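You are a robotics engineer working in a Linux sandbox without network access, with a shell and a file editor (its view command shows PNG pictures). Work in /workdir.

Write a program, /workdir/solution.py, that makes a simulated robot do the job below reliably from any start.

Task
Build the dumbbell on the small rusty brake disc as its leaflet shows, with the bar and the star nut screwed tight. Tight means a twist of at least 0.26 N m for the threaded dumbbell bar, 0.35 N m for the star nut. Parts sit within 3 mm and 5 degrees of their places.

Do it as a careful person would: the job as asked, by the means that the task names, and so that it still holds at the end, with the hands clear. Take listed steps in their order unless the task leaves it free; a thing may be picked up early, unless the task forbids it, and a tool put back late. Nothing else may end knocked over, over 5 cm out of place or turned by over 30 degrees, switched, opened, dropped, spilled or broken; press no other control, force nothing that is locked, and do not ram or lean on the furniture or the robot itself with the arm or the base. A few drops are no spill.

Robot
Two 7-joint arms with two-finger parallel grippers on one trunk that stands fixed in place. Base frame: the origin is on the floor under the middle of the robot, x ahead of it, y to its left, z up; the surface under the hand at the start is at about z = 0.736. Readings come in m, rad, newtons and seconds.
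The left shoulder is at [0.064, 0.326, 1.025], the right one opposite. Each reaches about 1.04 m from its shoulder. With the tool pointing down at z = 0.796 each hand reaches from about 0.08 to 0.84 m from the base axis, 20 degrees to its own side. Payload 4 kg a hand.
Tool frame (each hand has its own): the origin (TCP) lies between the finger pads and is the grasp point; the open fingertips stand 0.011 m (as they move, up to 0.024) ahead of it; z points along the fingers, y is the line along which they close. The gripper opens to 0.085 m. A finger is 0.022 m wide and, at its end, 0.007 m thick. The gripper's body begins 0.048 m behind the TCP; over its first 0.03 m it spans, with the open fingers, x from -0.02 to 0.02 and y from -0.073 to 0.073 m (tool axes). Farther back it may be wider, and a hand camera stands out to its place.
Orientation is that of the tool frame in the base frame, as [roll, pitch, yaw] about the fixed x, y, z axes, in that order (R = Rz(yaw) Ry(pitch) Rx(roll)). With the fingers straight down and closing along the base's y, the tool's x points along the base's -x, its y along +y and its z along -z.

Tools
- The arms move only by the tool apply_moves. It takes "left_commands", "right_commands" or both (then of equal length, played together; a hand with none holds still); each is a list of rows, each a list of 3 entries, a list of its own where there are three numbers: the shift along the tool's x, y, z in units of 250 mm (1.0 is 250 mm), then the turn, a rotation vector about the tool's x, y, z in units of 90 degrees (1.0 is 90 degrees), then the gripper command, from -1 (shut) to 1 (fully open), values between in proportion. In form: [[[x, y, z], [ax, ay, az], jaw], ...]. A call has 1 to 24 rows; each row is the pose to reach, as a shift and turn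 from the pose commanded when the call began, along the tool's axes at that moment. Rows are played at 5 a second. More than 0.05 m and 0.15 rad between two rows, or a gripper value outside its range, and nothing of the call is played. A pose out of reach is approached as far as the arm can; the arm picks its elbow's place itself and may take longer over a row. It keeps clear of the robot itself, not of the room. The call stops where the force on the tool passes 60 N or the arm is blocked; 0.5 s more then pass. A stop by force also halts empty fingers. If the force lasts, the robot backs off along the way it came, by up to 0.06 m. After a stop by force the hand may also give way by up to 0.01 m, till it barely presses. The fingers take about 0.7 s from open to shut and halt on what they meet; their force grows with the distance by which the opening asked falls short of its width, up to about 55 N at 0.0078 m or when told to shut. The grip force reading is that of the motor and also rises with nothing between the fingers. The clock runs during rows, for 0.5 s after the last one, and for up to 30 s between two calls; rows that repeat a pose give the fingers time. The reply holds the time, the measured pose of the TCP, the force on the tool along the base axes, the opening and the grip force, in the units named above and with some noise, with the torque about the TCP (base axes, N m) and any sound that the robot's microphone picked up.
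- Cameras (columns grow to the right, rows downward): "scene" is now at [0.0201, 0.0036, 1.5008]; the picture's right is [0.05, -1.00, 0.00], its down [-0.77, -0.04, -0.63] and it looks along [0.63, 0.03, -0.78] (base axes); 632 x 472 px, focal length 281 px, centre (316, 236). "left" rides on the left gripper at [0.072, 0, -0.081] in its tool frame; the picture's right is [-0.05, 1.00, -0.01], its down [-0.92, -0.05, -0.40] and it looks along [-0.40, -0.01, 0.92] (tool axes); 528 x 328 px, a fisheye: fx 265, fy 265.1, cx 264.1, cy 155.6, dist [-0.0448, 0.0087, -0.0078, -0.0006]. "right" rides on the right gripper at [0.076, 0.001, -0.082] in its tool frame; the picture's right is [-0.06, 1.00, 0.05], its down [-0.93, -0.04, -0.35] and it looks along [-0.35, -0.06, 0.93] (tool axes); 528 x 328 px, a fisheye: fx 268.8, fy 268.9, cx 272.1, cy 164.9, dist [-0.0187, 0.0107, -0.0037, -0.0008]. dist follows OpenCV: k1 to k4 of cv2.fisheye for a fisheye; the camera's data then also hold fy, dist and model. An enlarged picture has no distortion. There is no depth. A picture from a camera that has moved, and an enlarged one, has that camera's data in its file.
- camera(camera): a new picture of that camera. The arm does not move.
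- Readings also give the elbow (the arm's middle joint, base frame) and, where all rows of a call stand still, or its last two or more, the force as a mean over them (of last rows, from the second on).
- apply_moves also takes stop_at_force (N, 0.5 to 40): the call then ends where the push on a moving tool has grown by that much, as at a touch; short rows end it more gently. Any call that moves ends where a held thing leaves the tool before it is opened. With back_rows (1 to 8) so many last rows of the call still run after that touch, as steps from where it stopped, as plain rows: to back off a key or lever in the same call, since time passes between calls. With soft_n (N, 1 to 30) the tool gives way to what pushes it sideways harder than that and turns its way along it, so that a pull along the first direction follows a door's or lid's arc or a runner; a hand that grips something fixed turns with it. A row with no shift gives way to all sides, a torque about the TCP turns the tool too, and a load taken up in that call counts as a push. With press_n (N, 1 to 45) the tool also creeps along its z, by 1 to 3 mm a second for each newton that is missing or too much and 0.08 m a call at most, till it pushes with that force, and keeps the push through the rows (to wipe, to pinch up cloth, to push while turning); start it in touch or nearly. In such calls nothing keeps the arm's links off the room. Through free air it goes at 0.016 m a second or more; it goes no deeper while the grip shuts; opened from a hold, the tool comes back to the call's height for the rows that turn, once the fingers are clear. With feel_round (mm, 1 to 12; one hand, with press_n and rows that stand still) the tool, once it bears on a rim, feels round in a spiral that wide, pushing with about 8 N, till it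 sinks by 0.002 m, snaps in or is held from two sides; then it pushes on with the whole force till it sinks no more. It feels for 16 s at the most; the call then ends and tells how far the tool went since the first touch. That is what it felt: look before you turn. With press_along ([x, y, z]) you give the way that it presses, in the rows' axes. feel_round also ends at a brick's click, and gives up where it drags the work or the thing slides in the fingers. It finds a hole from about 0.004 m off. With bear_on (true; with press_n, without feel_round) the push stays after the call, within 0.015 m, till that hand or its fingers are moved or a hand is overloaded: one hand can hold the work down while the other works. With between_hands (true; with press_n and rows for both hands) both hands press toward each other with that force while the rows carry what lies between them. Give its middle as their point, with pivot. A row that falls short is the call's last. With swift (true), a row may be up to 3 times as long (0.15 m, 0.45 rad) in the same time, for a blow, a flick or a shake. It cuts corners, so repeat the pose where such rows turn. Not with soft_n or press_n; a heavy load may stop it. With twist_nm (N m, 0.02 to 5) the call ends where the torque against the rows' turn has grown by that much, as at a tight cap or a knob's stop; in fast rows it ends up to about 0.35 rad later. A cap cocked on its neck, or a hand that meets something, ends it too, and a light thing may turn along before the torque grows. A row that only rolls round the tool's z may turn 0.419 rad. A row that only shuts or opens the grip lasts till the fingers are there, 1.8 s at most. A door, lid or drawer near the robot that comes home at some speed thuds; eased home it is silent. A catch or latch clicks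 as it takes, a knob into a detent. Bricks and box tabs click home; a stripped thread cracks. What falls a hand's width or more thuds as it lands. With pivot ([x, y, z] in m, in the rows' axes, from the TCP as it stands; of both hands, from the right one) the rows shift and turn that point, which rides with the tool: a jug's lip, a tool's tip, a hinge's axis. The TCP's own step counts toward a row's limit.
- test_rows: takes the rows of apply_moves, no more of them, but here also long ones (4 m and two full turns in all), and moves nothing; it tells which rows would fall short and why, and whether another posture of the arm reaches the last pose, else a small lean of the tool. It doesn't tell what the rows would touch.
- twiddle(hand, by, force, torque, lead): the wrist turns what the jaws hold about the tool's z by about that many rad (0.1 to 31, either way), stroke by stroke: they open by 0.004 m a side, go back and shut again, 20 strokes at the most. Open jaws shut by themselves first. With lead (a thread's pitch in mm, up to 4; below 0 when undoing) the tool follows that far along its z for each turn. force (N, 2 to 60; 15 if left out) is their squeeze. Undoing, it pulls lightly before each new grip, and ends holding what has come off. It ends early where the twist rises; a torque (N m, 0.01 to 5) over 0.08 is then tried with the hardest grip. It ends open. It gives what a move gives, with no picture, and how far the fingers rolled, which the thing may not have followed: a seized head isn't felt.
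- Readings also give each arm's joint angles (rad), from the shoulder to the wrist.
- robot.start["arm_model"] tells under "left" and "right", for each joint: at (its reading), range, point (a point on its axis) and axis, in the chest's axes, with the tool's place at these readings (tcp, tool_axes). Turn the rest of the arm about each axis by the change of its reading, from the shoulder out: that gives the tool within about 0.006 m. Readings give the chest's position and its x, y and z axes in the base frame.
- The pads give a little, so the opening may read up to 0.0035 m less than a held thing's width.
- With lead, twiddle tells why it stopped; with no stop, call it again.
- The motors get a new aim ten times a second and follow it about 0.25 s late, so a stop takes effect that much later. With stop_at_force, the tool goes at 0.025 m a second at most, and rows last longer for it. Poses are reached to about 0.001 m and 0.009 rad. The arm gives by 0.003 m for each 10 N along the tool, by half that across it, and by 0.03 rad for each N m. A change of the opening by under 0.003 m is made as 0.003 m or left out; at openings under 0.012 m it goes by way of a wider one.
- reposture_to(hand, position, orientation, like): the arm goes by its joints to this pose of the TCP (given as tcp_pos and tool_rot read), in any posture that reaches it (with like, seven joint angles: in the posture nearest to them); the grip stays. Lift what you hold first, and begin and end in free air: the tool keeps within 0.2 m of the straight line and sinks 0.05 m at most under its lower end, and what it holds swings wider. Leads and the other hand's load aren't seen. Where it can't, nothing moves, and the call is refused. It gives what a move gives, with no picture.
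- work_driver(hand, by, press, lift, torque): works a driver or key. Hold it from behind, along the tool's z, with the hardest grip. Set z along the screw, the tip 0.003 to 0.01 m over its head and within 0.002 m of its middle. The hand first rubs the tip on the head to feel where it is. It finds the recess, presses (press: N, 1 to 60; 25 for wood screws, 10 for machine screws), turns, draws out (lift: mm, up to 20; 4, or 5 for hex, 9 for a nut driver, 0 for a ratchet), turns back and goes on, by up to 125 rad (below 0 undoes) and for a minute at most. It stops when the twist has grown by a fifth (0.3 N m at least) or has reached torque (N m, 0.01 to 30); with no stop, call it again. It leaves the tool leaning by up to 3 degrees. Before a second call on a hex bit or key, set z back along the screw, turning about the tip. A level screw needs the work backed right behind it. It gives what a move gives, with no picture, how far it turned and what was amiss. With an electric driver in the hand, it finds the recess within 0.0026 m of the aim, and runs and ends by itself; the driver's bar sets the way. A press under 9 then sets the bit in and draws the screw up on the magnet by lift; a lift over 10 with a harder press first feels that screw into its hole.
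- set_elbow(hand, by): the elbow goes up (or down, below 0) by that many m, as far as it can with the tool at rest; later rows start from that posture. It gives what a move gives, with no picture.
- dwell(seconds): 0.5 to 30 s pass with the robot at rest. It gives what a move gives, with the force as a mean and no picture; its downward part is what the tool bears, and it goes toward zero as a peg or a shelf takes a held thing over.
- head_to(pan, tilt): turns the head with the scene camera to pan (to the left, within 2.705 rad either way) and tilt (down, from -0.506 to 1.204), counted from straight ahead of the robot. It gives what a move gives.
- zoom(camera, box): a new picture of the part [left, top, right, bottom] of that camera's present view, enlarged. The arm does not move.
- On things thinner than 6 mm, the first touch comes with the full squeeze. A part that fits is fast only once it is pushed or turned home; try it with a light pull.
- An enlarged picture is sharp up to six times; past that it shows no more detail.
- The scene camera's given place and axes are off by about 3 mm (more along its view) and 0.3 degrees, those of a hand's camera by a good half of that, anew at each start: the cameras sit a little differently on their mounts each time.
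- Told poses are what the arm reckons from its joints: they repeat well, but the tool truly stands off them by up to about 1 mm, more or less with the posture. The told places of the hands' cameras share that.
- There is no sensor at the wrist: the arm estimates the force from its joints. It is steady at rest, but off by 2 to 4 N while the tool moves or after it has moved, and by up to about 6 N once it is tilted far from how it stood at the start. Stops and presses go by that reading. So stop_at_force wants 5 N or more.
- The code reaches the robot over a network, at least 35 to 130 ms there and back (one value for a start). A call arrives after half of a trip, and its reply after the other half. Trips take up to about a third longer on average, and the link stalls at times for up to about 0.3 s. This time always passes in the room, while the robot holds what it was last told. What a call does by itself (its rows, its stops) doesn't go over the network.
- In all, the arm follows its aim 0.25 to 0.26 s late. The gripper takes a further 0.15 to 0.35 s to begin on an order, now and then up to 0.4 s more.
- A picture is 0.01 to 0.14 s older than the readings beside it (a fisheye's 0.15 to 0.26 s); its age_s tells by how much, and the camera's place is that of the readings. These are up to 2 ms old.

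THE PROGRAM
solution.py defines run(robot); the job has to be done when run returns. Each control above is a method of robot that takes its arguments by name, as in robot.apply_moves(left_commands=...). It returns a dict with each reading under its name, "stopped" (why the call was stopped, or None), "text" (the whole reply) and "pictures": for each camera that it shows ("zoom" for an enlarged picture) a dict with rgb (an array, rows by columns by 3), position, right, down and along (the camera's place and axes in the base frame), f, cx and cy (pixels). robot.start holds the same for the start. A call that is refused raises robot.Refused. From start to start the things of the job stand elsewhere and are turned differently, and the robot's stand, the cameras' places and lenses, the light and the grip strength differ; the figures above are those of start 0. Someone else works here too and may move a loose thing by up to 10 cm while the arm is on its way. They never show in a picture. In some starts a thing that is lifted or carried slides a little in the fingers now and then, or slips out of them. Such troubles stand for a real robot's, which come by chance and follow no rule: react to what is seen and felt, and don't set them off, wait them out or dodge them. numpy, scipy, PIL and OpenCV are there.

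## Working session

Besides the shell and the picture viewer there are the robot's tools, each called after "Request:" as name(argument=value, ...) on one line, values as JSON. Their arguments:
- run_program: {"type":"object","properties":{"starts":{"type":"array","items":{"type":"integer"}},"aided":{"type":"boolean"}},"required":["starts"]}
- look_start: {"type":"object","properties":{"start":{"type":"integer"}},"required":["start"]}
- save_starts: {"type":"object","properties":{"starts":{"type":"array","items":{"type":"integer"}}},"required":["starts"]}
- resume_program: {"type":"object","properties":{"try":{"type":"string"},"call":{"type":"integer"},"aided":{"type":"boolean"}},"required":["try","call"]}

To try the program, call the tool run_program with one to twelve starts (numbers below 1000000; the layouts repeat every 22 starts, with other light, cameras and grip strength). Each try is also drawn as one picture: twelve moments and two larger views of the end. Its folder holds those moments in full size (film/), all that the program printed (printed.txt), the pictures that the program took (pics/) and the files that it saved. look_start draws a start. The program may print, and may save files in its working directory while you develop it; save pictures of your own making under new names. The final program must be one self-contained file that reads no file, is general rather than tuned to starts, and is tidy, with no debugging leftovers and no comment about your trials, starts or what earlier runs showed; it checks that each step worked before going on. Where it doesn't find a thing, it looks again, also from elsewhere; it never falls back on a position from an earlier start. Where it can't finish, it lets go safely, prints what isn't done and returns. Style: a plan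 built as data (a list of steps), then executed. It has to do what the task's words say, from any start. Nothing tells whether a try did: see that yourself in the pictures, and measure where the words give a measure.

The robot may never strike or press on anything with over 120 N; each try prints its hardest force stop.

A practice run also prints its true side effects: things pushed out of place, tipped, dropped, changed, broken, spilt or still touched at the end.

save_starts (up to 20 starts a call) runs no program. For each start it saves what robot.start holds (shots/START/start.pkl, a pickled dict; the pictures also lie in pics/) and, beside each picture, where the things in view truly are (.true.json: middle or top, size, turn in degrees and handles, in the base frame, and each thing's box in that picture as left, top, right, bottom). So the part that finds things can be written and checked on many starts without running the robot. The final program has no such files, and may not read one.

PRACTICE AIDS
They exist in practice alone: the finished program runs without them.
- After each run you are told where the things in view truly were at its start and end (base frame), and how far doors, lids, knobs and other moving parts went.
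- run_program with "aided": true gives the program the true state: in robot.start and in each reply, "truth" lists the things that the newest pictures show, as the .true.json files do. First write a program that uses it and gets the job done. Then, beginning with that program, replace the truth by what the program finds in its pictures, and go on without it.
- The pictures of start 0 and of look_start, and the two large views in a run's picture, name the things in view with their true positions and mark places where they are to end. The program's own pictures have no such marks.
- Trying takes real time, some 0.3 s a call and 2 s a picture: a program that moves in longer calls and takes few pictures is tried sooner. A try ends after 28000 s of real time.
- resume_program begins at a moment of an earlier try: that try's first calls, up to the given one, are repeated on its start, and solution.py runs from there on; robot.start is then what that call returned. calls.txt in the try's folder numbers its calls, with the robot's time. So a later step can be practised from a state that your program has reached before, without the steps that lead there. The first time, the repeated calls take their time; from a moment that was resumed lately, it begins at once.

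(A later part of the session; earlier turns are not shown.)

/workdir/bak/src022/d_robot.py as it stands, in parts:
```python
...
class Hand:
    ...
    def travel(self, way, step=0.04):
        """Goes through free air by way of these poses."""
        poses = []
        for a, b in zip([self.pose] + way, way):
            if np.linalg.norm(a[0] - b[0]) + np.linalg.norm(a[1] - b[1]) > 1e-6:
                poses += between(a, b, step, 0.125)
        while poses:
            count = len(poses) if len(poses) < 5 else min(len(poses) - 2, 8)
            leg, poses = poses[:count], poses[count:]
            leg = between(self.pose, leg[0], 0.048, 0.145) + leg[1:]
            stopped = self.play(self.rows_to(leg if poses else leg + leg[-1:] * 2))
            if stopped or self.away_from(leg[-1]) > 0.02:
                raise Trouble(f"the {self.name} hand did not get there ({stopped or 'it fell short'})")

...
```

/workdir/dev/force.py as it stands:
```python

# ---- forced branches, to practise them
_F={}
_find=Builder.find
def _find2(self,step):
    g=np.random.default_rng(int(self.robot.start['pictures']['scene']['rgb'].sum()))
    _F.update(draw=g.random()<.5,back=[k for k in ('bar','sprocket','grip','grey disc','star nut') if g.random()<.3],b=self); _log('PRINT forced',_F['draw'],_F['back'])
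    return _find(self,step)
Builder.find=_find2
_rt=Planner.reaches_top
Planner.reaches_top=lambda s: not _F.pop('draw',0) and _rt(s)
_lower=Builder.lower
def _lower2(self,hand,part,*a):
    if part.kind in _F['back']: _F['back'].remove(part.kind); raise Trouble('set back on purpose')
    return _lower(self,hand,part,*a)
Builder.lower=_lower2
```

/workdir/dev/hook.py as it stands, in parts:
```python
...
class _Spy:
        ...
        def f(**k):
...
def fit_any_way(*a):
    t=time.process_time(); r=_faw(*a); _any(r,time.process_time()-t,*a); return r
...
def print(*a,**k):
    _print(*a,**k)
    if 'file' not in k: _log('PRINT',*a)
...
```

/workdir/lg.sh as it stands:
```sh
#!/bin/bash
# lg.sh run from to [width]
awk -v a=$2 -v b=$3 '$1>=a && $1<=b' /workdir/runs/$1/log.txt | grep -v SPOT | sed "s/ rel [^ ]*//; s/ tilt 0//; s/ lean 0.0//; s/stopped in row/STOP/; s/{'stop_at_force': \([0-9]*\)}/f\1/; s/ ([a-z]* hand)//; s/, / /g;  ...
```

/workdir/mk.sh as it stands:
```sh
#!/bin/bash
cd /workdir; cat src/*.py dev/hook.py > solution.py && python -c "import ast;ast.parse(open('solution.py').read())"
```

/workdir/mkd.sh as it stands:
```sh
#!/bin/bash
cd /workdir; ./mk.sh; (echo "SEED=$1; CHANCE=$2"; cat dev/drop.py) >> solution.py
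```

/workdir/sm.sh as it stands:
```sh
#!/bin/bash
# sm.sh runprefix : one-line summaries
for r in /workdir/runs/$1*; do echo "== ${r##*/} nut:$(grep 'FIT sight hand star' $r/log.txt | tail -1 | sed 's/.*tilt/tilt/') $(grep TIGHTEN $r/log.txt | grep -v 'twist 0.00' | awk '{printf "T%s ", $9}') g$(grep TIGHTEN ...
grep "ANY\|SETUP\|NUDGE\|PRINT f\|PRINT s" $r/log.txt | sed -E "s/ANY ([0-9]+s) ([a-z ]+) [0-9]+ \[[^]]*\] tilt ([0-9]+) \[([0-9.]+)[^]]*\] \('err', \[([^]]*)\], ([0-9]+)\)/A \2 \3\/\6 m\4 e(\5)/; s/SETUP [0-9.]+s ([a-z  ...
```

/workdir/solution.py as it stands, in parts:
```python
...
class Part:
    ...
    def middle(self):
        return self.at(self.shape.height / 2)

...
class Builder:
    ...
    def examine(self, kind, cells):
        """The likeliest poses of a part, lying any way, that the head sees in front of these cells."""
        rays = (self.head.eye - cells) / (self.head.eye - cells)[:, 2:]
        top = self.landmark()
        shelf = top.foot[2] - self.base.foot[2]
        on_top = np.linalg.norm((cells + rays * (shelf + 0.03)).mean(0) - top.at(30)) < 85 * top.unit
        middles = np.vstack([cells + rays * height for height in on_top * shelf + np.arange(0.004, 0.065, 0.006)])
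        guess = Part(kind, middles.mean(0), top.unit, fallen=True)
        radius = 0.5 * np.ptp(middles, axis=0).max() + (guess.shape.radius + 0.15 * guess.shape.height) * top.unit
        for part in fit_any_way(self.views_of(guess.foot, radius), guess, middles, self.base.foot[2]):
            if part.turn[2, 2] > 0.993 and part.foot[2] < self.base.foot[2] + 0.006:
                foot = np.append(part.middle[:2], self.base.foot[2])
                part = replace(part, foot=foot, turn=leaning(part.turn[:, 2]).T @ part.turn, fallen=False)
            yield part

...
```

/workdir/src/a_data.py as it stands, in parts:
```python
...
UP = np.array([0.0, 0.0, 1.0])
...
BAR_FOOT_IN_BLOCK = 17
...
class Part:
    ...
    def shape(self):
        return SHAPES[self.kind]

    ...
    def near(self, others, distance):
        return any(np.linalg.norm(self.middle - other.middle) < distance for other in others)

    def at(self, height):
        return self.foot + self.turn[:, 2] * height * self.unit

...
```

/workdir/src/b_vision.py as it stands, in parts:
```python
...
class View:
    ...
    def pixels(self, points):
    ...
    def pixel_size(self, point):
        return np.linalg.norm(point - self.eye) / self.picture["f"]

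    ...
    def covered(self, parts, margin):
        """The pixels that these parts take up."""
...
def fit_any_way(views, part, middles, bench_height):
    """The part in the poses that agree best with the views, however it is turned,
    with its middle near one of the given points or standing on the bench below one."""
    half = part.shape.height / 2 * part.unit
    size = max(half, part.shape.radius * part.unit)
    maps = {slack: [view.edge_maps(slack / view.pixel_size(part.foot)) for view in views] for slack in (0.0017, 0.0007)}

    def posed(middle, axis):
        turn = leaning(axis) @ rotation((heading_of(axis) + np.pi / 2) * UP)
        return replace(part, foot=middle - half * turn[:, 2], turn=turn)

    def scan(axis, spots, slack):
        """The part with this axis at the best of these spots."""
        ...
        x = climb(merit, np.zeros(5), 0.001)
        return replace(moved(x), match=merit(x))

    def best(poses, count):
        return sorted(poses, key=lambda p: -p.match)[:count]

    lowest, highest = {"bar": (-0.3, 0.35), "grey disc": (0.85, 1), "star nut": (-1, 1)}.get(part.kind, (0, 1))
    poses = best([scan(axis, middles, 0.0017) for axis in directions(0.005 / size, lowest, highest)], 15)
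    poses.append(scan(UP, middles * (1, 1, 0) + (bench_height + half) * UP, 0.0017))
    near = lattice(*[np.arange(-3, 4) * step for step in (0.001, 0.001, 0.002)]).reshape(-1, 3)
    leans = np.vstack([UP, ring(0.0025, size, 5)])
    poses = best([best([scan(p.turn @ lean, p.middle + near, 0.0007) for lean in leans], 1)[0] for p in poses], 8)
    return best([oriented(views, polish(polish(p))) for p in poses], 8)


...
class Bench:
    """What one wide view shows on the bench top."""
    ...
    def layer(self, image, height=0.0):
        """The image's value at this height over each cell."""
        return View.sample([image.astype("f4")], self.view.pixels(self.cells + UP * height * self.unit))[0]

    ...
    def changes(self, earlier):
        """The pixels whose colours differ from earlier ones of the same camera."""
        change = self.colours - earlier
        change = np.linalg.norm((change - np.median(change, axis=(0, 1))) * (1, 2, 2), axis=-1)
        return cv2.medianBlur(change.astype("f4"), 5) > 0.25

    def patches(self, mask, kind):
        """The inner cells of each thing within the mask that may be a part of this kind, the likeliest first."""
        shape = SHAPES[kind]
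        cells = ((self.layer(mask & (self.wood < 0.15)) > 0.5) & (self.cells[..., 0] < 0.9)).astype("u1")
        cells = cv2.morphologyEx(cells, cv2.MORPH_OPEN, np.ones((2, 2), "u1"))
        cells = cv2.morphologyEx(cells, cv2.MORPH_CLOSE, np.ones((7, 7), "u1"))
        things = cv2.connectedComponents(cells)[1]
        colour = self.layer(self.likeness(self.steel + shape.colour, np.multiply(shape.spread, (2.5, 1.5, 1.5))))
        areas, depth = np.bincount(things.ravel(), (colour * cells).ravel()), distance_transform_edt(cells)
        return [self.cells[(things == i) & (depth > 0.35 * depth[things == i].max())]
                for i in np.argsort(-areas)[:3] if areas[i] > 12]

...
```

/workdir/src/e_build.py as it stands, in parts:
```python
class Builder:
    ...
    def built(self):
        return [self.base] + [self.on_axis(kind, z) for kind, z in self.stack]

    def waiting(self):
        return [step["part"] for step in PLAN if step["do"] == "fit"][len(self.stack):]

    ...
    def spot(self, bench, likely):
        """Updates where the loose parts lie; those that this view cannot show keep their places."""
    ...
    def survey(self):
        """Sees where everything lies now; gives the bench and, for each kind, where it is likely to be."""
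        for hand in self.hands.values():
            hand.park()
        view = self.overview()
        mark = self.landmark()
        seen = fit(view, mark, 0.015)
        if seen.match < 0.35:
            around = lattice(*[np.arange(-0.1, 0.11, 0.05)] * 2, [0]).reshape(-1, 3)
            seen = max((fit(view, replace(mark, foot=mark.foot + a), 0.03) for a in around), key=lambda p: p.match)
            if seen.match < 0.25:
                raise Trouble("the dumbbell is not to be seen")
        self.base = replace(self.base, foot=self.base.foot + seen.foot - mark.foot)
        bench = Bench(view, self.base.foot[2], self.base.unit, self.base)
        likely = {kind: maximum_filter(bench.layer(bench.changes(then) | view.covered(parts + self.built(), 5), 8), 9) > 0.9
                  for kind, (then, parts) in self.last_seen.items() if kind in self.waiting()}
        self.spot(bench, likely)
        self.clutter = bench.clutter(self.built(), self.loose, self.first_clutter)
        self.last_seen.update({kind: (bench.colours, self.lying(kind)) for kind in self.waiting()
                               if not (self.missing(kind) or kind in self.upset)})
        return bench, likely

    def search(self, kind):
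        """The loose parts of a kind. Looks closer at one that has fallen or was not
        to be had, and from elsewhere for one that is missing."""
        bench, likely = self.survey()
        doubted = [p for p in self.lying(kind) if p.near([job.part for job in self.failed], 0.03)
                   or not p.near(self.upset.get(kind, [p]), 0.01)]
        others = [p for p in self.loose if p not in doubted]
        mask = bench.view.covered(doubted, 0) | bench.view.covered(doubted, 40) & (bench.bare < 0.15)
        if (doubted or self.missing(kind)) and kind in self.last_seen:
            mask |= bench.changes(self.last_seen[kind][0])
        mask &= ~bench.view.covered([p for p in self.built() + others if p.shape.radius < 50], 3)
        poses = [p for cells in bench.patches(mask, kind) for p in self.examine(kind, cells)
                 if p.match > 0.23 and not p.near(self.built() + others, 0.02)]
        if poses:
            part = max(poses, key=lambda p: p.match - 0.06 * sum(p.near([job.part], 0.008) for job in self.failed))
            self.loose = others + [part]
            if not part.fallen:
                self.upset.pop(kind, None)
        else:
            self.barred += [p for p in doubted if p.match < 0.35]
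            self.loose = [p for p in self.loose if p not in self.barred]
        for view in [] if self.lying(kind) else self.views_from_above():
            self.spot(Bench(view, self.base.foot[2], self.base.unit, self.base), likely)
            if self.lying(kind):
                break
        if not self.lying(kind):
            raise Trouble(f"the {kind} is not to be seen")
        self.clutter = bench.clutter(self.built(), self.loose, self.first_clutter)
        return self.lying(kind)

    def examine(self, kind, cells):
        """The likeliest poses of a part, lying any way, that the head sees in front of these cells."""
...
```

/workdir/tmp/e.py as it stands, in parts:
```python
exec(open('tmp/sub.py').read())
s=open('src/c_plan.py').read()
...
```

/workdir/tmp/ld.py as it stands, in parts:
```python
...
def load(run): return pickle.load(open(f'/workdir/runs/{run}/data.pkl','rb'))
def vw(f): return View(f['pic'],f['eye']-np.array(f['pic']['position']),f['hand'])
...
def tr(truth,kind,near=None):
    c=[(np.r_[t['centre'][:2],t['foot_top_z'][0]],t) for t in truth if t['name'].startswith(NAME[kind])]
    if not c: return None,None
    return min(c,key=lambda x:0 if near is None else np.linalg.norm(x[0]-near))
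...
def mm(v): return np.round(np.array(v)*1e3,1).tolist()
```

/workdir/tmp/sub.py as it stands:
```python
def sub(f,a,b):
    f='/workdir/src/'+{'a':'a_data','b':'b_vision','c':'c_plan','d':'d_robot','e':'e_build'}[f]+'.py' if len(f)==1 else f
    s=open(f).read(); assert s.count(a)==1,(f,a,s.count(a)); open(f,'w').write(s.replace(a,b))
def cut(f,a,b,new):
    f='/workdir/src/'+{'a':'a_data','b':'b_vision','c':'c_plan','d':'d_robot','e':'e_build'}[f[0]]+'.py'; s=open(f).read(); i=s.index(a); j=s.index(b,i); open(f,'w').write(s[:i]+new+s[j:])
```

Request:
run_program(starts=[88,89,90,91,92,93,95,96,97,98], aided=true)

```text
start 88: the program ran to its end; ended at 1166 s after 559 calls; force stops 0; side effects: none; picture: runs/024_start88/film.png
truly, at the start (base frame, m): rusty dumbbell disc middle [0.542, 0.055, 0.752], turned -78.0 degrees; timing sprocket middle [0.454, -0.088, 0.748], turned -90.0 degrees; hand guard middle [0.608, -0.125, 0.742], turned -83.0 degrees; dumbbell grip middle [0.743, 0.052, 0.791], turned -135.0 degrees; hand guard middle [0.455, -0.279, 0.742], turned -58.0 degrees; timing sprocket middle [0.425, -0.199, 0.748], turned -64.0 degrees; grey dumbbell disc middle [0.48, 0.278, 0.762], turned -119.0 degrees; thick brass washer middle [0.705, -0.238, 0.741], turned -68.0 degrees; threaded dumbbell bar middle [0.706, 0.247, 0.891], turned 31.0 degrees; star nut middle [0.735, 0.349, 0.746], turned -105.0 degrees; bar block middle [0.706, 0.247, 0.752], turned -85.0 degrees; white spacer middle [0.455, 0.492, 0.74], turned -69.0 degrees; white spacer middle [0.442, 0.57, 0.74], turned -110.0 degrees; black pulley wheel middle [0.6, 0.563, 0.744], turned -42.0 degrees; long steel sleeve middle [0.661, 0.544, 0.754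], turned -83.0 degrees
truly, at the end (base frame, m): rusty dumbbell disc middle [0.544, 0.057, 0.752], turned -79.0 degrees; timing sprocket middle [0.544, 0.058, 0.933], turned -86.0 degrees; hand guard middle [0.544, 0.057, 0.914], turned -68.0 degrees; dumbbell grip middle [0.544, 0.057, 0.853], turned 115.0 degrees; hand guard middle [0.544, 0.057, 0.792], turned -32.0 degrees; timing sprocket middle [0.544, 0.058, 0.773], turned -78.0 degrees; grey dumbbell disc middle [0.543, 0.057, 0.962], turned -169.0 degrees; thick brass washer middle [0.543, 0.057, 0.993], turned -70.0 degrees; threaded dumbbell bar middle [0.544, 0.057, 0.879], turned 138.0 degrees; star nut middle [0.544, 0.057, 1.009], turned 0.0 degrees; white spacer middle [0.455, 0.492, 0.74], turned -69.0 degrees; black heat shield middle [0.637, -0.548, 0.756], turned -85.0 degrees; white gas diffuser middle [0.686, -0.544, 0.759], turned -85.0 degrees; white spacer middle [0.442, 0.57, 0.74], turned -110.0 degrees
fit grip: set back on purpose
The dumbbell is built, with the bar and the star nut tight.

start 89: the program ran to its end; ended at 1052 s after 534 calls; force stops 0; side effects: none; picture: runs/024_start89/film.png
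truly, at the start (base frame, m): rusty dumbbell disc middle [0.568, 0.025, 0.756], turned -92.0 degrees; timing sprocket middle [0.4, -0.057, 0.753], turned -143.0 degrees; hand guard middle [0.713, -0.19, 0.748], turned -93.0 degrees; dumbbell grip middle [0.609, -0.109, 0.791], turned -116.0 degrees; hand guard middle [0.621, -0.262, 0.748], turned -75.0 degrees; timing sprocket middle [0.488, -0.235, 0.753], turned -104.0 degrees; grey dumbbell disc middle [0.534, 0.241, 0.766], turned -96.0 degrees; thick brass washer middle [0.511, -0.332, 0.747], turned -57.0 degrees; threaded dumbbell bar middle [0.722, 0.135, 0.879], turned -159.0 degrees; star nut middle [0.753, 0.275, 0.752], turned -91.0 degrees; white spacer middle [0.504, 0.449, 0.747], turned -81.0 degrees; bar block middle [0.722, 0.135, 0.756], turned -122.0 degrees
truly, at the end (base frame, m): rusty dumbbell disc middle [0.524, 0.022, 0.756], turned -90.0 degrees; timing sprocket middle [0.524, 0.023, 0.775], turned -145.0 degrees; hand guard middle [0.524, 0.022, 0.9], turned -68.0 degrees; dumbbell grip middle [0.524, 0.023, 0.846], turned -97.0 degrees; hand guard middle [0.525, 0.022, 0.791], turned -21.0 degrees; timing sprocket middle [0.524, 0.023, 0.916], turned -100.0 degrees; grey dumbbell disc middle [0.524, 0.023, 0.942], turned -87.0 degrees; thick brass washer middle [0.524, 0.023, 0.969], turned -33.0 degrees; threaded dumbbell bar middle [0.524, 0.022, 0.869], turned -33.0 degrees; star nut middle [0.524, 0.022, 0.983], turned -39.0 degrees; white spacer middle [0.504, 0.449, 0.747], turned -81.0 degrees; black pulley wheel middle [0.589, 0.48, 0.752], turned -107.0 degrees; white spacer middle [0.543, 0.545, 0.747], turned -61.0 degrees
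fit sprocket: set back on purpose
fit grip: set back on purpose
The dumbbell is built, with the bar and the star nut tight.

start 90: the program ran to its end; ended at 460 s after 154 calls; force stops 0; side effects: none; picture: runs/024_start90/film.png
truly, at the start (base frame, m): rusty dumbbell disc middle [0.51, 0.062, 0.756], turned -90.0 degrees; timing sprocket middle [0.478, -0.074, 0.753], turned -89.0 degrees; hand guard middle [0.69, -0.075, 0.747], turned -93.0 degrees; dumbbell grip middle [0.587, -0.115, 0.795], turned -98.0 degrees; hand guard middle [0.686, -0.226, 0.747], turned -84.0 degrees; timing sprocket middle [0.363, -0.063, 0.753], turned -100.0 degrees; grey dumbbell disc middle [0.454, 0.302, 0.767], turned -118.0 degrees; thick brass washer middle [0.59, -0.192, 0.745], turned -96.0 degrees; threaded dumbbell bar middle [0.666, 0.23, 0.894], turned 51.0 degrees; star nut middle [0.609, 0.377, 0.751], turned -98.0 degrees
truly, at the end (base frame, m): rusty dumbbell disc middle [0.478, 0.093, 0.756], turned -88.0 degrees; timing sprocket middle [0.478, -0.074, 0.753], turned -89.0 degrees; hand guard middle [0.69, -0.075, 0.747], turned -93.0 degrees; dumbbell grip middle [0.587, -0.115, 0.795], turned -98.0 degrees; hand guard middle [0.686, -0.226, 0.747], turned -84.0 degrees; timing sprocket middle [0.363, -0.063, 0.753], turned -100.0 degrees; grey dumbbell disc middle [0.454, 0.302, 0.767], turned -118.0 degrees; thick brass washer middle [0.59, -0.192, 0.745], turned -96.0 degrees; threaded dumbbell bar middle [0.666, 0.23, 0.894], turned 51.0 degrees; star nut middle [0.609, 0.377, 0.751], turned -98.0 degrees; white spacer middle [0.444, 0.495, 0.745], turned -119.0 degrees; black heat shield middle [0.647, -0.538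, 0.762], turned -123.0 degrees; long steel sleeve middle [0.577, 0.489, 0.76], turned -41.0 degrees; red insulator middle [0.62, -0.58, 0.761], turned -123.0 degrees
fit bar: set back on purpose
fit bar: no hand can take the bar without touching something else
fit bar: no hand can take the bar without touching something else
fit bar: no hand can take the bar without touching something else
fit bar: no hand can take the bar without touching something else
fit bar: no hand can take the bar without touching something else
fit bar: no hand can take the bar without touching something else
fit bar: no hand can take the bar without touching something else
Not done: fit bar, screw bar, note_holes rusty disc, fit sprocket, fit guard, fit grip, fit guard, fit sprocket, fit grey disc, fit washer, fit star nut, screw star nut

start 91: the program ran to its end; ended at 892 s after 456 calls; force stops 0; side effects: none; picture: runs/024_start91/film.png
truly, at the start (base frame, m): rusty dumbbell disc middle [0.564, 0.028, 0.755], turned -95.0 degrees; timing sprocket middle [0.514, -0.124, 0.752], turned -71.0 degrees; hand guard middle [0.712, -0.137, 0.746], turned -92.0 degrees; dumbbell grip middle [0.72, -0.022, 0.796], turned -46.0 degrees; hand guard middle [0.702, -0.284, 0.746], turned -101.0 degrees; timing sprocket middle [0.431, -0.108, 0.752], turned -65.0 degrees; grey dumbbell disc middle [0.503, 0.265, 0.766], turned -92.0 degrees; thick brass washer middle [0.485, -0.224, 0.744], turned -117.0 degrees; threaded dumbbell bar middle [0.718, 0.127, 0.898], turned 50.0 degrees; star nut middle [0.711, 0.315, 0.75], turned -89.0 degrees
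truly, at the end (base frame, m): rusty dumbbell disc middle [0.52, 0.043, 0.755], turned -96.0 degrees; timing sprocket middle [0.52, 0.043, 0.777], turned -116.0 degrees; hand guard middle [0.519, 0.043, 0.796], turned -69.0 degrees; dumbbell grip middle [0.52, 0.043, 0.859], turned -30.0 degrees; hand guard middle [0.52, 0.043, 0.923], turned -18.0 degrees; timing sprocket middle [0.52, 0.043, 0.942], turned -62.0 degrees; grey dumbbell disc middle [0.519, 0.044, 0.972], turned -98.0 degrees; thick brass washer middle [0.519, 0.043, 1.004], turned -107.0 degrees; threaded dumbbell bar middle [0.52, 0.043, 0.887], turned -9.0 degrees; star nut middle [0.52, 0.043, 1.019], turned 85.0 degrees; white spacer middle [0.524, 0.478, 0.744], turned -108.0 degrees; white spacer middle [0.498, 0.519, 0.744], turned -77.0 degrees; black heat shield middle [0.572, -0.59, 0.76], turned -90.0 degrees; white gas diffuser middle [0.621, -0.59, 0.762], turned -90.0 degrees
The dumbbell is built, with the bar and the star nut tight.

start 92: the program ran to its end; ended at 1203 s after 615 calls; force stops 0; side effects: none; picture: runs/024_start92/film.png
truly, at the start (base frame, m): rusty dumbbell disc middle [0.566, 0.039, 0.756], turned -62.0 degrees; timing sprocket middle [0.545, -0.122, 0.753], turned -73.0 degrees; hand guard middle [0.738, -0.12, 0.748], turned -98.0 degrees; dumbbell grip middle [0.685, -0.092, 0.791], turned -81.0 degrees; hand guard middle [0.754, -0.234, 0.748], turned -78.0 degrees; timing sprocket middle [0.532, -0.212, 0.753], turned -92.0 degrees; grey dumbbell disc middle [0.532, 0.218, 0.765], turned -86.0 degrees; thick brass washer middle [0.444, -0.197, 0.746], turned -94.0 degrees; threaded dumbbell bar middle [0.767, 0.059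, 0.88], turned -72.0 degrees; star nut middle [0.581, 0.378, 0.751], turned -87.0 degrees
truly, at the end (base frame, m): rusty dumbbell disc middle [0.562, 0.043, 0.756], turned -72.0 degrees; timing sprocket middle [0.562, 0.042, 0.918], turned -69.0 degrees; hand guard middle [0.562, 0.043, 0.901], turned -74.0 degrees; dumbbell grip middle [0.562, 0.043, 0.847], turned -65.0 degrees; hand guard middle [0.562, 0.042, 0.792], turned 5.0 degrees; timing sprocket middle [0.562, 0.043, 0.775], turned -121.0 degrees; grey dumbbell disc middle [0.561, 0.043, 0.944], turned -69.0 degrees; thick brass washer middle [0.562, 0.043, 0.972], turned -86.0 degrees; threaded dumbbell bar middle [0.562, 0.043, 0.87], turned -3.0 degrees; star nut middle [0.562, 0.043, 0.986], turned -164.0 degrees; white spacer middle [0.426, 0.527, 0.746], turned -138.0 degrees; black pulley wheel middle [0.498, 0.534, 0.751], turned -47.0 degrees
fit grip: set back on purpose
fit grey disc: set back on purpose
fit star nut: set back on purpose
The dumbbell is built, with the bar and the star nut tight.

start 93: the program ran to its end; ended at 1022 s after 519 calls; force stops 0; side effects: none; picture: runs/024_start93/film.png
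truly, at the start (base frame, m): rusty dumbbell disc middle [0.546, 0.033, 0.756], turned -88.0 degrees; timing sprocket middle [0.496, -0.115, 0.753], turned -83.0 degrees; hand guard middle [0.672, -0.162, 0.747], turned -118.0 degrees; dumbbell grip middle [0.681, -0.048, 0.793], turned -81.0 degrees; hand guard middle [0.583, -0.316, 0.747], turned -71.0 degrees; timing sprocket middle [0.411, -0.174, 0.753], turned -40.0 degrees; grey dumbbell disc middle [0.452, 0.236, 0.766], turned -120.0 degrees; thick brass washer middle [0.475, -0.28, 0.745], turned -61.0 degrees; threaded dumbbell bar middle [0.72, 0.081, 0.888], turned 14.0 degrees; star nut middle [0.67, 0.245, 0.751], turned -75.0 degrees; bar block middle [0.72, 0.081, 0.756], turned -50.0 degrees
truly, at the end (base frame, m): rusty dumbbell disc middle [0.509, 0.051, 0.756], turned -94.0 degrees; timing sprocket middle [0.51, 0.052, 0.928], turned -65.0 degrees; hand guard middle [0.51, 0.052, 0.794], turned -91.0 degrees; dumbbell grip middle [0.509, 0.052, 0.852], turned -64.0 degrees; hand guard middle [0.51, 0.051, 0.91], turned 11.0 degrees; timing sprocket middle [0.51, 0.051, 0.776], turned -43.0 degrees; grey dumbbell disc middle [0.509, 0.052, 0.956], turned -91.0 degrees; thick brass washer middle [0.509, 0.051, 0.986], turned -48.0 degrees; threaded dumbbell bar middle [0.509, 0.051, 0.877], turned -167.0 degrees; star nut middle [0.509, 0.051, 1.0], turned 166.0 degrees; white spacer middle [0.461, 0.531, 0.745], turned -146.0 degrees; white gas diffuser middle [0.575, -0.582, 0.764], turned -89.0 degrees; black heat shield middle [0.525, -0.582, 0.761], turned -89.0 degrees; gas nozzle middle [0.624, -0.63, 0.794], turned -89.0 degrees; white spacer middle [0.532, 0.525, 0.745], turned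 -43.0 degrees; brass thumb nut middle [0.482, 0.574, 0.748], turned -37.0 degrees
fit star nut: set back on purpose
The dumbbell is built, with the bar and the star nut tight.

start 95: the program ran to its end; ended at 1299 s after 674 calls; force stops 0; side effects: none; picture: runs/024_start95/film.png
truly, at the start (base frame, m): rusty dumbbell disc middle [0.593, -0.045, 0.762], turned -79.0 degrees; timing sprocket middle [0.438, -0.025, 0.759], turned -87.0 degrees; hand guard middle [0.583, -0.222, 0.753], turned -100.0 degrees; dumbbell grip middle [0.486, -0.138, 0.797], turned -110.0 degrees; hand guard middle [0.688, -0.296, 0.753], turned -73.0 degrees; timing sprocket middle [0.469, -0.23, 0.759], turned -125.0 degrees; grey dumbbell disc middle [0.524, 0.163, 0.771], turned -116.0 degrees; thick brass washer middle [0.486, -0.343, 0.752], turned -96.0 degrees; threaded dumbbell bar middle [0.679, 0.179, 0.888], turned -69.0 degrees; star nut middle [0.773, 0.271, 0.757], turned -66.0 degrees; bar block middle [0.679, 0.179, 0.762], turned -103.0 degrees; white spacer middle [0.507, 0.441, 0.751], turned -106.0 degrees
truly, at the end (base frame, m): rusty dumbbell disc middle [0.557, -0.014, 0.762], turned -85.0 degrees; timing sprocket middle [0.557, -0.014, 0.926], turned -99.0 degrees; hand guard middle [0.557, -0.014, 0.798], turned -39.0 degrees; dumbbell grip middle [0.557, -0.015, 0.853], turned -110.0 degrees; hand guard middle [0.557, -0.015, 0.909], turned -13.0 degrees; timing sprocket middle [0.557, -0.014, 0.781], turned -126.0 degrees; grey dumbbell disc middle [0.557, -0.014, 0.953], turned -83.0 degrees; thick brass washer middle [0.557, -0.014, 0.981], turned -80.0 degrees; threaded dumbbell bar middle [0.557, -0.014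, 0.877], turned -51.0 degrees; star nut middle [0.557, -0.014, 0.994], turned 139.0 degrees; white spacer middle [0.507, 0.441, 0.751], turned -106.0 degrees; black pulley wheel middle [0.625, 0.443, 0.757], turned -147.0 degrees; white spacer middle [0.55, 0.542, 0.751], turned -123.0 degrees; long steel sleeve middle [0.754, 0.393, 0.767], turned -66.0 degrees; brass thumb nut middle [0.548, 0.597, 0.754], turned -102.0 degrees
fit sprocket: the right hand did not get there (stopped in row 8 (right hand): the held thing left the tool; the commanded pose is now the measured one)
fit sprocket: the right hand did not get there (stopped in row 7 (right hand): the held thing left the tool; the commanded pose is now the measured one)
fit sprocket: the right hand did not get there (stopped in row 5 (right hand): the held thing left the tool; the commanded pose is now the measured one)
fit sprocket: the fingers did not close on the sprocket
The dumbbell is built, with the bar and the star nut tight.

start 96: the program ran to its end; ended at 1174 s after 586 calls; force stops 0; side effects: none; picture: runs/024_start96/film.png
truly, at the start (base frame, m): rusty dumbbell disc middle [0.505, 0.002, 0.754], turned -103.0 degrees; timing sprocket middle [0.499, -0.172, 0.751], turned -98.0 degrees; hand guard middle [0.673, -0.213, 0.745], turned -83.0 degrees; dumbbell grip middle [0.671, -0.094, 0.789], turned -79.0 degrees; hand guard middle [0.576, -0.272, 0.745], turned -102.0 degrees; timing sprocket middle [0.432, -0.223, 0.751], turned -114.0 degrees; grey dumbbell disc middle [0.528, 0.183, 0.763], turned -90.0 degrees; thick brass washer middle [0.543, -0.333, 0.744], turned -73.0 degrees; threaded dumbbell bar middle [0.705, 0.115, 0.88], turned 37.0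 degrees; star nut middle [0.758, 0.286, 0.749], turned -140.0 degrees
truly, at the end (base frame, m): rusty dumbbell disc middle [0.508, 0.002, 0.754], turned -107.0 degrees; timing sprocket middle [0.508, 0.002, 0.918], turned -75.0 degrees; hand guard middle [0.508, 0.001, 0.901], turned -60.0 degrees; dumbbell grip middle [0.507, 0.001, 0.845], turned -89.0 degrees; hand guard middle [0.508, 0.002, 0.79], turned -68.0 degrees; timing sprocket middle [0.508, 0.002, 0.773], turned -100.0 degrees; grey dumbbell disc middle [0.508, 0.002, 0.945], turned -105.0 degrees; thick brass washer middle [0.508, 0.002, 0.973], turned -30.0 degrees; threaded dumbbell bar middle [0.508, 0.002, 0.869], turned -179.0 degrees; star nut middle [0.508, 0.002, 0.987], turned 122.0 degrees; white spacer middle [0.494, 0.439, 0.744], turned -140.0 degrees; long steel sleeve middle [0.606, 0.402, 0.758], turned -138.0 degrees; white spacer middle [0.531, 0.53, 0.744], turned -85.0 degrees
fit grip: set back on purpose
fit grey disc: the left hand did not get there (stopped in row 8 (left hand): the held thing left the tool; the commanded pose is now the measured one)
fit star nut: set back on purpose
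fit star nut: the left hand did not get there (stopped in row 5 (left hand): the held thing left the tool; the commanded pose is now the measured one)
The dumbbell is built, with the bar and the star nut tight.

start 97: the program ran to its end; ended at 925 s after 495 calls; force stops 0; side effects: none; picture: runs/024_start97/film.png
truly, at the start (base frame, m): rusty dumbbell disc middle [0.587, -0.012, 0.745], turned -76.0 degrees; timing sprocket middle [0.469, -0.151, 0.743], turned -104.0 degrees; hand guard middle [0.78, -0.219, 0.737], turned -59.0 degrees; dumbbell grip middle [0.71, -0.178, 0.782], turned -80.0 degrees; hand guard middle [0.646, -0.268, 0.737], turned -58.0 degrees; timing sprocket middle [0.557, -0.173, 0.743], turned -96.0 degrees; grey dumbbell disc middle [0.468, 0.18, 0.755], turned -71.0 degrees; thick brass washer middle [0.699, -0.385, 0.735], turned -53.0 degrees; threaded dumbbell bar middle [0.76, -0.019, 0.873], turned 151.0 degrees; star nut middle [0.659, 0.249, 0.741], turned -70.0 degrees; white spacer middle [0.464, 0.356, 0.736], turned -93.0 degrees; black pulley wheel middle [0.535, 0.415, 0.74], turned -50.0 degrees; long steel sleeve middle [0.61, 0.397, 0.751], turned -45.0 degrees
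truly, at the end (base frame, m): rusty dumbbell disc middle [0.583, -0.013, 0.745], turned -86.0 degrees; timing sprocket middle [0.583, -0.013, 0.765], turned -116.0 degrees; hand guard middle [0.583, -0.012, 0.895], turned -31.0 degrees; dumbbell grip middle [0.583, -0.013, 0.839], turned -62.0 degrees; hand guard middle [0.583, -0.012, 0.782], turned -30.0 degrees; timing sprocket middle [0.583, -0.012, 0.912], turned -77.0 degrees; grey dumbbell disc middle [0.582, -0.012, 0.939], turned -86.0 degrees; thick brass washer middle [0.582, -0.012, 0.968], turned -58.0 degrees; threaded dumbbell bar middle [0.583, -0.013, 0.863], turned -82.0 degrees; star nut middle [0.583, -0.013, 0.982], turned 177.0 degrees; long steel sleeve middle [0.61, 0.397, 0.751], turned -45.0 degrees; black pulley wheel middle [0.535, 0.415, 0.74], turned -50.0 degrees; white spacer middle [0.464, 0.356, 0.736], turned -93.0 degrees; white spacer middle [0.432, 0.441, 0.736], turned -41.0 degrees; yellow cheek plate middle [0.602, 0.563, 0.748], turned -70.0 degrees
fit sprocket: set back on purpose
fit washer: the right hand did not get there (stopped in row 8 (right hand): the held thing left the tool; the commanded pose is now the measured one)
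The dumbbell is built, with the bar and the star nut tight.

start 98: the program ran to its end; ended at 873 s after 458 calls; force stops 0; side effects: none; picture: runs/024_start98/film.png
truly, at the start (base frame, m): rusty dumbbell disc middle [0.535, 0.071, 0.746], turned -94.0 degrees; timing sprocket middle [0.649, 0.377, 0.743], turned -88.0 degrees; hand guard middle [0.658, -0.143, 0.737], turned -103.0 degrees; dumbbell grip middle [0.612, -0.101, 0.783], turned -77.0 degrees; hand guard middle [0.659, -0.269, 0.737], turned -50.0 degrees; timing sprocket middle [0.387, -0.145, 0.743], turned -90.0 degrees; grey dumbbell disc middle [0.505, 0.257, 0.756], turned -64.0 degrees; thick brass washer middle [0.475, -0.225, 0.735], turned -92.0 degrees; threaded dumbbell bar middle [0.647, 0.239, 0.877], turned 10.0 degrees; star nut middle [0.406, -0.023, 0.741], turned -55.0 degrees; bar block middle [0.647, 0.239, 0.746], turned -97.0 degrees; white spacer middle [0.421, 0.514, 0.735], turned -147.0 degrees; white spacer middle [0.425, 0.565, 0.735], turned -42.0 degrees; long steel sleeve middle [0.636, 0.544, 0.751], turned -126.0 degrees; black pulley wheel middle [0.536, 0.576, 0.741], turned -62.0 degrees
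truly, at the end (base frame, m): rusty dumbbell disc middle [0.537, 0.078, 0.746], turned -94.0 degrees; timing sprocket middle [0.537, 0.078, 0.917], turned -130.0 degrees; hand guard middle [0.538, 0.078, 0.899], turned -81.0 degrees; dumbbell grip middle [0.538, 0.077, 0.841], turned -70.0 degrees; hand guard middle [0.538, 0.078, 0.784], turned 31.0 degrees; timing sprocket middle [0.537, 0.078, 0.766], turned -119.0 degrees; grey dumbbell disc middle [0.537, 0.078, 0.945], turned -98.0 degrees; thick brass washer middle [0.537, 0.078, 0.974], turned -84.0 degrees; threaded dumbbell bar middle [0.537, 0.078, 0.866], turned -123.0 degrees; star nut middle [0.537, 0.078, 0.988], turned -10.0 degrees; white spacer middle [0.421, 0.514, 0.735], turned -147.0 degrees; black heat shield middle [0.616, -0.554, 0.751], turned -83.0 degrees
The dumbbell is built, with the bar and the star nut tight.
```

```bash
cd /workdir && ./lg.sh 024_start90 40 110 190 | grep -v " mv "; grep SPOT runs/024_start90/log.txt | sed -n '4,7p' | cut -c1-210; ./sm.sh 024 | cut -c1-420 | grep -v "^$"
```

```text
43 FIT survey head rim m 0.22 moved [-9.6 11.6 0.0] err [22.4 -17.5 -1.6] yaw -88.0
45 FIT survey head rim m 0.69 moved [-0.2 -0.1 0.0] err [-1.2 0.3 -1.6] yaw -88.0
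45 JOB 0.2s bar left [666.4 230.8 757.1] heading -0.70 1.2 slanted to [474.5 98.7]
48 FIT from_head head rim m 0.66 moved [0.3 0.2 0.0] err [-0.9 0.6 -1.6] yaw -88.0
51 FIT sight hand hub m 0.73 moved [1.6 -1.1 0.0] err [0.3 -0.7 -1.6] yaw -88.0
55 FIT sight hand bar tip m 0.52 moved [-0.1 -1.3 -0.0] err [0.3 -0.5 -0.9] yaw 51.0
63 FIT check_unmoved head rim m 0.53 moved [-0.4 -0.4 0.0] err [-1.3 0.2 -1.6] yaw -88.0
63 FIT check_unmoved head rim m 0.53 moved [-0.4 -0.4 0.0] err [-1.3 0.2 -1.6] yaw -88.0
74 FIT survey head rim m 0.69 moved [0.1 -0.2 0.0] err [-1.2 0.2 -1.6] yaw -88.0
74 PRINT fit bar: set back on purpose
76 FIT survey head rim m 0.69 moved [0.1 0.4 0.0] err [-1.1 0.5 -1.6] yaw -88.0
85 ANY 982s bar 8019 [843.0 331.8 778.0] tilt 95 [0.29 0.28 0.27] ('err' [177.0 101.8 -116.0] 0)
85 JOB 0.1s none
87 FIT survey head rim m 0.69 moved [-0.1 -0.3 0.0] err [-1.2 0.3 -1.6] yaw -88.0
87 PRINT fit bar: no hand can take the bar without touching something else
89 FIT survey head rim m 0.69 moved [-0.1 0.2 0.0] err [-1.2 0.4 -1.6] yaw -88.0
96 ANY 977s bar 8085 [844.1 330.9 774.8] tilt 94 [0.29 0.28 0.27] ('err' [178.1 100.9 -119.2] 0)
96 JOB 0.1s none
98 FIT survey head rim m 0.69 moved [0.3 0.1 0.0] err [-0.9 0.5 -1.6] yaw -88.0
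98 PRINT fit bar: no hand can take the bar without touching something else
100 FIT survey head rim m 0.69 moved [-0.2 -0.2 0.0] err [-1.1 0.3 -1.6] yaw -88.0
107 ANY 985s bar 8063 [843.8 331.5 775.7] tilt 95 [0.31 0.3 0.28] ('err' [177.8 101.5 -118.3] 0)
107 JOB 0.1s none
109 FIT survey head rim m 0.69 moved [0.1 0.2 0.0] err [-1.0 0.5 -1.6] yaw -88.0
109 PRINT fit bar: no hand can take the bar without touching something else
45 SPOT 0.8s [('grey disc', [452.0, 302.3], 0.59, '[-2.0, 0.3, -1.6]'), ('bar', [666.4, 230.8], 0.52, '[0.4, 0.8, -0.9]'), ('grip', [587.8, -113.7], 0.71, '[0.8, 1.3, -1.6]'), ('sprocket', [478.0, -72.2], 0.5, 
74 SPOT 0.9s [('grey disc', [452.0, 302.2], 0.59, '[-2.0, 0.2, -1.6]'), ('bar', [666.3, 231.0], 0.52, '[0.3, 1.0, -0.9]'), ('grip', [587.9, -113.9], 0.7, '[0.9, 1.1, -1.6]'), ('sprocket', [478.2, -72.3], 0.49, 
76 SPOT 1.0s [('grey disc', [451.9, 301.8], 0.59, '[-2.1, -0.2, -1.6]'), ('bar', [666.4, 230.9], 0.52, '[0.4, 0.9, -0.9]'), ('grip', [587.8, -113.6], 0.7, '[0.8, 1.4, -1.6]'), ('sprocket', [477.5, -72.5], 0.48,
87 SPOT 0.9s [('grey disc', [452.0, 302.2], 0.59, '[-2.0, 0.2, -1.6]'), ('bar', [666.3, 230.9], 0.51, '[0.3, 0.9, -0.9]'), ('grip', [587.8, -113.7], 0.72, '[0.8, 1.3, -1.6]'), ('sprocket', [477.8, -72.5], 0.5, 
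== 024_start88 nut:tilt 0 yaw 0.0 T0.57 T0.17 T0.67  g48.5
0 forced False ['grip']|210 grip: set back on purpose|222 A grip 29/0 m0.34 e(26 -3 5)|222 S -0.3u|250 A grip 91/90 m0.73 e(0 -1 -1)|259 A grip 89/90 m0.34 e(182 -76 17)|259 S 1.08u|292 A grip 0/0 m0.71 e(-0 -2 -1)|300 A grip 88/0 m0.34 e(167 -88 -24)|
== 024_start89 nut:tilt 0 yaw -39.0 T0.40 T0.54  g36.7
0 forced True ['sprocket' 'grip']|32 NUDGE 0.1s left upright [533 24 779.0] [483 24 779.0]|171 sprocket: set back on purpose|183 A sprocket 2/0 m0.54 e(-1 -0 -1)|273 grip: set back on purpose|285 A grip 0/0 m0.72 e(-1 -1 -0)|
== 024_start90 nut:  g
0 forced True ['bar']|32 NUDGE 0.1s left upright [479 89 777.9] [441 121 777.9]|74 bar: set back on purpose|85 A bar 95/0 m0.29 e(177 101 -116)|87 bar: no hand can take the bar without touching something else|96 A bar 94/0 m0.29 e(178 100 -119)|98 bar: no hand can take the bar without touching something else|107 A bar 95/0 m0.31 e(177 101 -118)|109 bar: no hand can take the bar without touching something else|119 A b
== 024_start91 nut:tilt 0 yaw 85.0 T0.95 T0.85  g90.6
0 forced True []|32 NUDGE 0.1s left upright [525 41 776.7] [478 58 776.7]|
== 024_start92 nut:tilt 0 yaw -164.0 T0.36 T0.60 T0.53  g51.1
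0 forced False ['grip' 'grey disc' 'star nut']|273 grip: set back on purpose|285 A grip 0/0 m0.71 e(-0 -2 -1)|402 grey disc: set back on purpose|413 A grey disc 1/0 m0.57 e(-0 0 -2)|502 star nut: set back on purpose|511 A star nut 1/0 m0 e(0 0 -0)|
== 024_start93 nut:tilt 0 yaw 166.0 T0.59 T0.66  g63.3
0 forced True ['star nut']|32 NUDGE 0.1s left upright [510 47 778.6] [463 64 778.6]|236 S 0u|263 A guard 3/0 m0.62 e(-0 0 -1)|417 star nut: set back on purpose|427 A star nut 3/0 m0 e(-1 1 -0)|
== 024_start95 nut:tilt 0 yaw 139.0 T0.43 T0.55  g70.0
0 forced True []|32 NUDGE 0.1s right upright [567 -23 786.0] [529 9 786.0]|167 SLIP sprocket|178 A sprocket 2/0 m0.49 e(12 -58 -1)|188 A sprocket 79/0 m0.18 e(115 47 32)|198 A sprocket 90/0 m0.26 e(54 -4 56)|220 SLIP sprocket|231 A sprocket 1/180 m0.52 e(-43 39 -2)|240 A sprocket 83/0 m0.26 e(56 7 39)|264 SLIP sprocket|275 A sprocket 1/180 m0.51 e(2 0 -0)|283 A sprocket 86/0 m0.25 e(54 11 51)|402 S 0u|421 sprocket: t
== 024_start96 nut:tilt 0 yaw 122.0 T0.67 T0.57  g41.0
0 forced False ['grip' 'star nut']|223 grip: set back on purpose|235 A grip 0/0 m0.75 e(-1 -1 -0)|342 SLIP grey disc|352 A grey disc 1/0 m0.57 e(-0 -0 -1)|444 star nut: set back on purpose|454 A star nut 2/0 m0.58 e(0 -1 -1)|479 SLIP star nut|489 A star nut 2/0 m0.58 e(0 -0 -0)|
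== 024_start97 nut:tilt 0 yaw 177.0 T0.69 T0.61  g84.3
0 forced False ['sprocket']|157 sprocket: set back on purpose|166 A sprocket 0/0 m0.49 e(-0 -1 -1)|362 SLIP washer|372 A washer 2/0 m0.56 e(0 -1 0)|
== 024_start98 nut:tilt 0 yaw -11.0 T0.42 T0.56  g40.2
0 forced False []|
```

```bash
cd /workdir && grep -ho "heard: [a-z ]*" runs/02[34]*/log.txt | sort | uniq -c; python - <<'E'
exec(open('tmp/sub.py').read())
sub('b','''    with its middle near one of the given points or standing on the bench below one."""''','''    with its middle near one of the given points, or standing upright at one."""''')
sub('b','''    poses.append(scan(UP, middles * (1, 1, 0) + (bench_height + half) * UP, 0.0017))
''','''    for lift in (0, BAR_FOOT_IN_BLOCK) if part.kind == "bar" else (0,):
        poses.append(scan(UP, middles * (1, 1, 0) + (bench_height + lift * part.unit + half) * UP, 0.0017))
''')
sub('b','''    def patches(self, mask, kind):''','''    def behind(self, part):
        """The cells that lie right behind a part, or behind the lower end of a tall one."""
        point = part.at(min(part.shape.height, 24))
        apart = np.linalg.norm(self.view.pixels(self.cells) - self.view.pixels(point), axis=-1)
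        return self.cells[apart < apart.min() + 0.011 / self.view.pixel_size(point)]

    def patches(self, mask, kind):''')
sub('e',"        mask = bench.view.covered(doubted, 0) | bench.view.covered(doubted, 40) & (bench.bare < 0.15)\n","        mask = bench.view.covered(doubted, 40) & (bench.bare < 0.15)\n")
sub('e','''        poses = [p for cells in bench.patches(mask, kind) for p in self.examine(kind, cells)
                 if p.match > 0.23 and not p.near(self.built() + others, 0.02)]
''','''        poses = []
        for cells in [*map(bench.behind, doubted), *bench.patches(mask, kind)]:
            poses += [p for p in self.examine(kind, cells) if p.match > 0.23 and not p.near(self.built() + others, 0.02)]
            if any(p.match > 0.45 for p in poses):
                break
''')
E
awk 'length>120{print FILENAME": "FNR": "length}' src/*.py; ./lg.sh 024_start95 395 440 150 | grep -v " mv "; cat tmp/ta.py
```

```text
      6 heard: thud
src/e_build.py: 118: 124
src/e_build.py: 139: 121
395 LOWERED guard [-0.4 0.4 0.3]
397 FIT sight hand guard m 0.59 moved [0.2 0.4 -0.4] err [-0.0 -0.6 1.0] yaw -11.0
402 FIT survey head rim m 0.62 moved [0.3 -0.0 0.0] err [-0.5 -0.3 1.7] yaw -85.0
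402 JOB 0.3s none
402 SETUP 0.8s sprocket left [437.8 -23.9 748.7] heading -2.97 0 upright to [396.0 -100.0]
409 FIT sight hand sprocket m 0.50 moved [0.6 -1.6 0.0] err [0.4 -0.5 1.7] yaw -87.0
411 JUMP timing sprocket [[0.438 -0.025 0.759] [0.558 -0.016 0.781]] -> [0.363 -0.028 0.759] hand 0.08
421 FIT survey head rim m 0.63 moved [0.2 0.0 0.0] err [-0.2 -0.3 1.7] yaw -85.0
421 PRINT fit sprocket: the fingers did not close on the sprocket
423 FIT survey head rim m 0.62 moved [-0.1 0.0 0.0] err [-0.3 -0.2 1.7] yaw -85.0
433 ANY 5s sprocket 1078 [364.3 -27.2 758.5] tilt 2 [0.56 0.55 0.55] ('err' [1.3 0.8 -0.5] 0)
433 JOB 0.2s sprocket right [364.3 -27.2 748.7] heading 1.48 0.98 slanted to [554.3 -22.9]
436 FIT from_head head rim m 0.64 moved [1.1 0.1 0.0] err [0.9 -0.1 1.7] yaw -85.0
439 FIT sight hand bar tip m 0.46 moved [0.5 -0.2 0.0] err [0.2 -0.4 1.4] yaw -49.0
# ta.py run n ... : refit any-way cases offline, draw
exec(open('/workdir/tmp/ld.py').read())
import time
ims=[]
for a in sys.argv[1:]:
    if '_' in a: D=load(a); F=D['any']; z0=D['views'][-1]['base']['foot'][2]; run=a; continue
    f=[f for f in F if f['n']==int(a)][-1]; V=[vw(v) for v in f['views']]; t=time.time()
    r=fit_any_way(V,Part(**f['part']),f['middles'],z0); p=r[0]
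    u=min([u for u in f['truth'] if u['name'].startswith(NAME[p.kind])],key=lambda u:np.linalg.norm(u['centre']-p.middle))
    print(run,a,p.kind,'%.0fs'%(time.time()-t),'err',mm(p.middle-u['centre']),'tilt %.0f'%np.degrees(np.arccos(p.turn[2,2])),u['tilt'],[(round(float(q.match),2),int(1e3*np.linalg.norm(q.middle-u['centre'])),int(np.degrees(np.arccos(q.turn[2,2])))) for q in r[::2]])
    ims+=[np.clip(draw(v,[p])*1.7,0,255).astype('u1') for v in V]
grid(ims[:8],min(4,len(ims)),'/workdir/tmp/a.png',380)
```

```bash
cd /workdir && sed -n 116,121p src/e_build.py; python - <<'E'
exec(open('tmp/sub.py').read())
cut('e',"        likely = {kind: maximum_filter","        self.spot(bench, likely)",'''        likely = {}
        for kind in self.last_seen.keys() & self.waiting():
            then, parts = self.last_seen[kind]
            mask = bench.changes(then) | view.covered(parts + self.built(), 5)
            likely[kind] = maximum_filter(bench.layer(mask, 8), 9) > 0.9
''')
sub('e','''            poses += [p for p in self.examine(kind, cells) if p.match > 0.23 and not p.near(self.built() + others, 0.02)]
''','''            poses += [p for p in self.examine(kind, cells)
                      if p.match > 0.23 and not p.near(self.built() + others, 0.02)]
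''')
E
cat > tmp/tb.py <<'E'
exec(open('/workdir/tmp/ld.py').read())
import time
for run,n,kind in (('024_start88',222,'grip'),('024_start90',85,'bar')):
    D=load(run); f=[f for f in D['any'] if f['n']==n][0]; v=[v for v in D['views'] if v['n']<n][-1]; base=Part(**v['base']); b=Bench(vw(v),base.foot[2],base.unit,base)
    p=[Part(**p) for p in v['loose'] if p['kind']==kind][0]; cells=b.behind(p); rays=(b.view.eye-cells)/(b.view.eye-cells)[:,2:]
    M=np.vstack([cells+rays*h for h in np.arange(.004,.065,.006)]); t=time.time()
    r=fit_any_way([vw(x) for x in f['views']],Part(kind,M.mean(0),base.unit,fallen=True),M,base.foot[2])
    print(run,len(M),'%.0fs'%(time.time()-t),[(round(float(q.match),2),mm(q.foot-tr(f['truth'],kind)[0]),int(np.degrees(np.arccos(q.turn[2,2])))) for q in r[:3]])
E
python tmp/tb.py
```

```text
        self.base = replace(self.base, foot=self.base.foot + seen.foot - mark.foot)
        bench = Bench(view, self.base.foot[2], self.base.unit, self.base)
        likely = {kind: maximum_filter(bench.layer(bench.changes(then) | view.covered(parts + self.built(), 5), 8), 9) > 0.9
                  for kind, (then, parts) in self.last_seen.items() if kind in self.waiting()}
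        self.spot(bench, likely)
        self.clutter = bench.clutter(self.built(), self.loose, self.first_clutter)
024_start88 495 11s [(0.69, [0.4, -2.9, -1.5], 0), (0.69, [0.5, -3.0, -1.7], 0), (0.68, [0.6, -3.0, -2.0], 0)]
024_start90 440 70s [(0.54, [0.2, 0.7, -0.8], 0), (0.41, [1.0, 1.1, -11.2], 0), (0.18, [-141.2, 46.7, 34.0], 94)]
```

```bash
cd /workdir && python - <<'E'
exec(open('tmp/sub.py').read())
sub('e','''            if part.turn[2, 2] > 0.993 and part.foot[2] < self.base.foot[2] + 0.006:
                foot = np.append(part.middle[:2], self.base.foot[2])
''','''            in_block = kind == "bar" and part.foot[2] > self.base.at(BAR_FOOT_IN_BLOCK / 2)[2]
            ground = self.base.at(in_block * BAR_FOOT_IN_BLOCK)[2]
            if part.turn[2, 2] > 0.993 and part.foot[2] < ground + 0.006:
                foot = np.append(part.at(10)[:2], ground)
''')
sub('/workdir/dev/force.py',"draw=g.random()<.5,back=[k for k in ('bar','sprocket','grip','grey disc','star nut') if g.random()<.3]","draw=False,back=[k for k in ('bar','grip') if g.random()<.4]")
E
./mkd.sh 5 "{'bar':.3,'sprocket':.4,'guard':.4,'grip':.5,'washer':.4,'star nut':.5}"; cat dev/force.py >> solution.py; rm -f runs/01[0-7]*/data.pkl; rm -rf bak/src025; cp -r src bak/src025
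```

```text
(no output)
```

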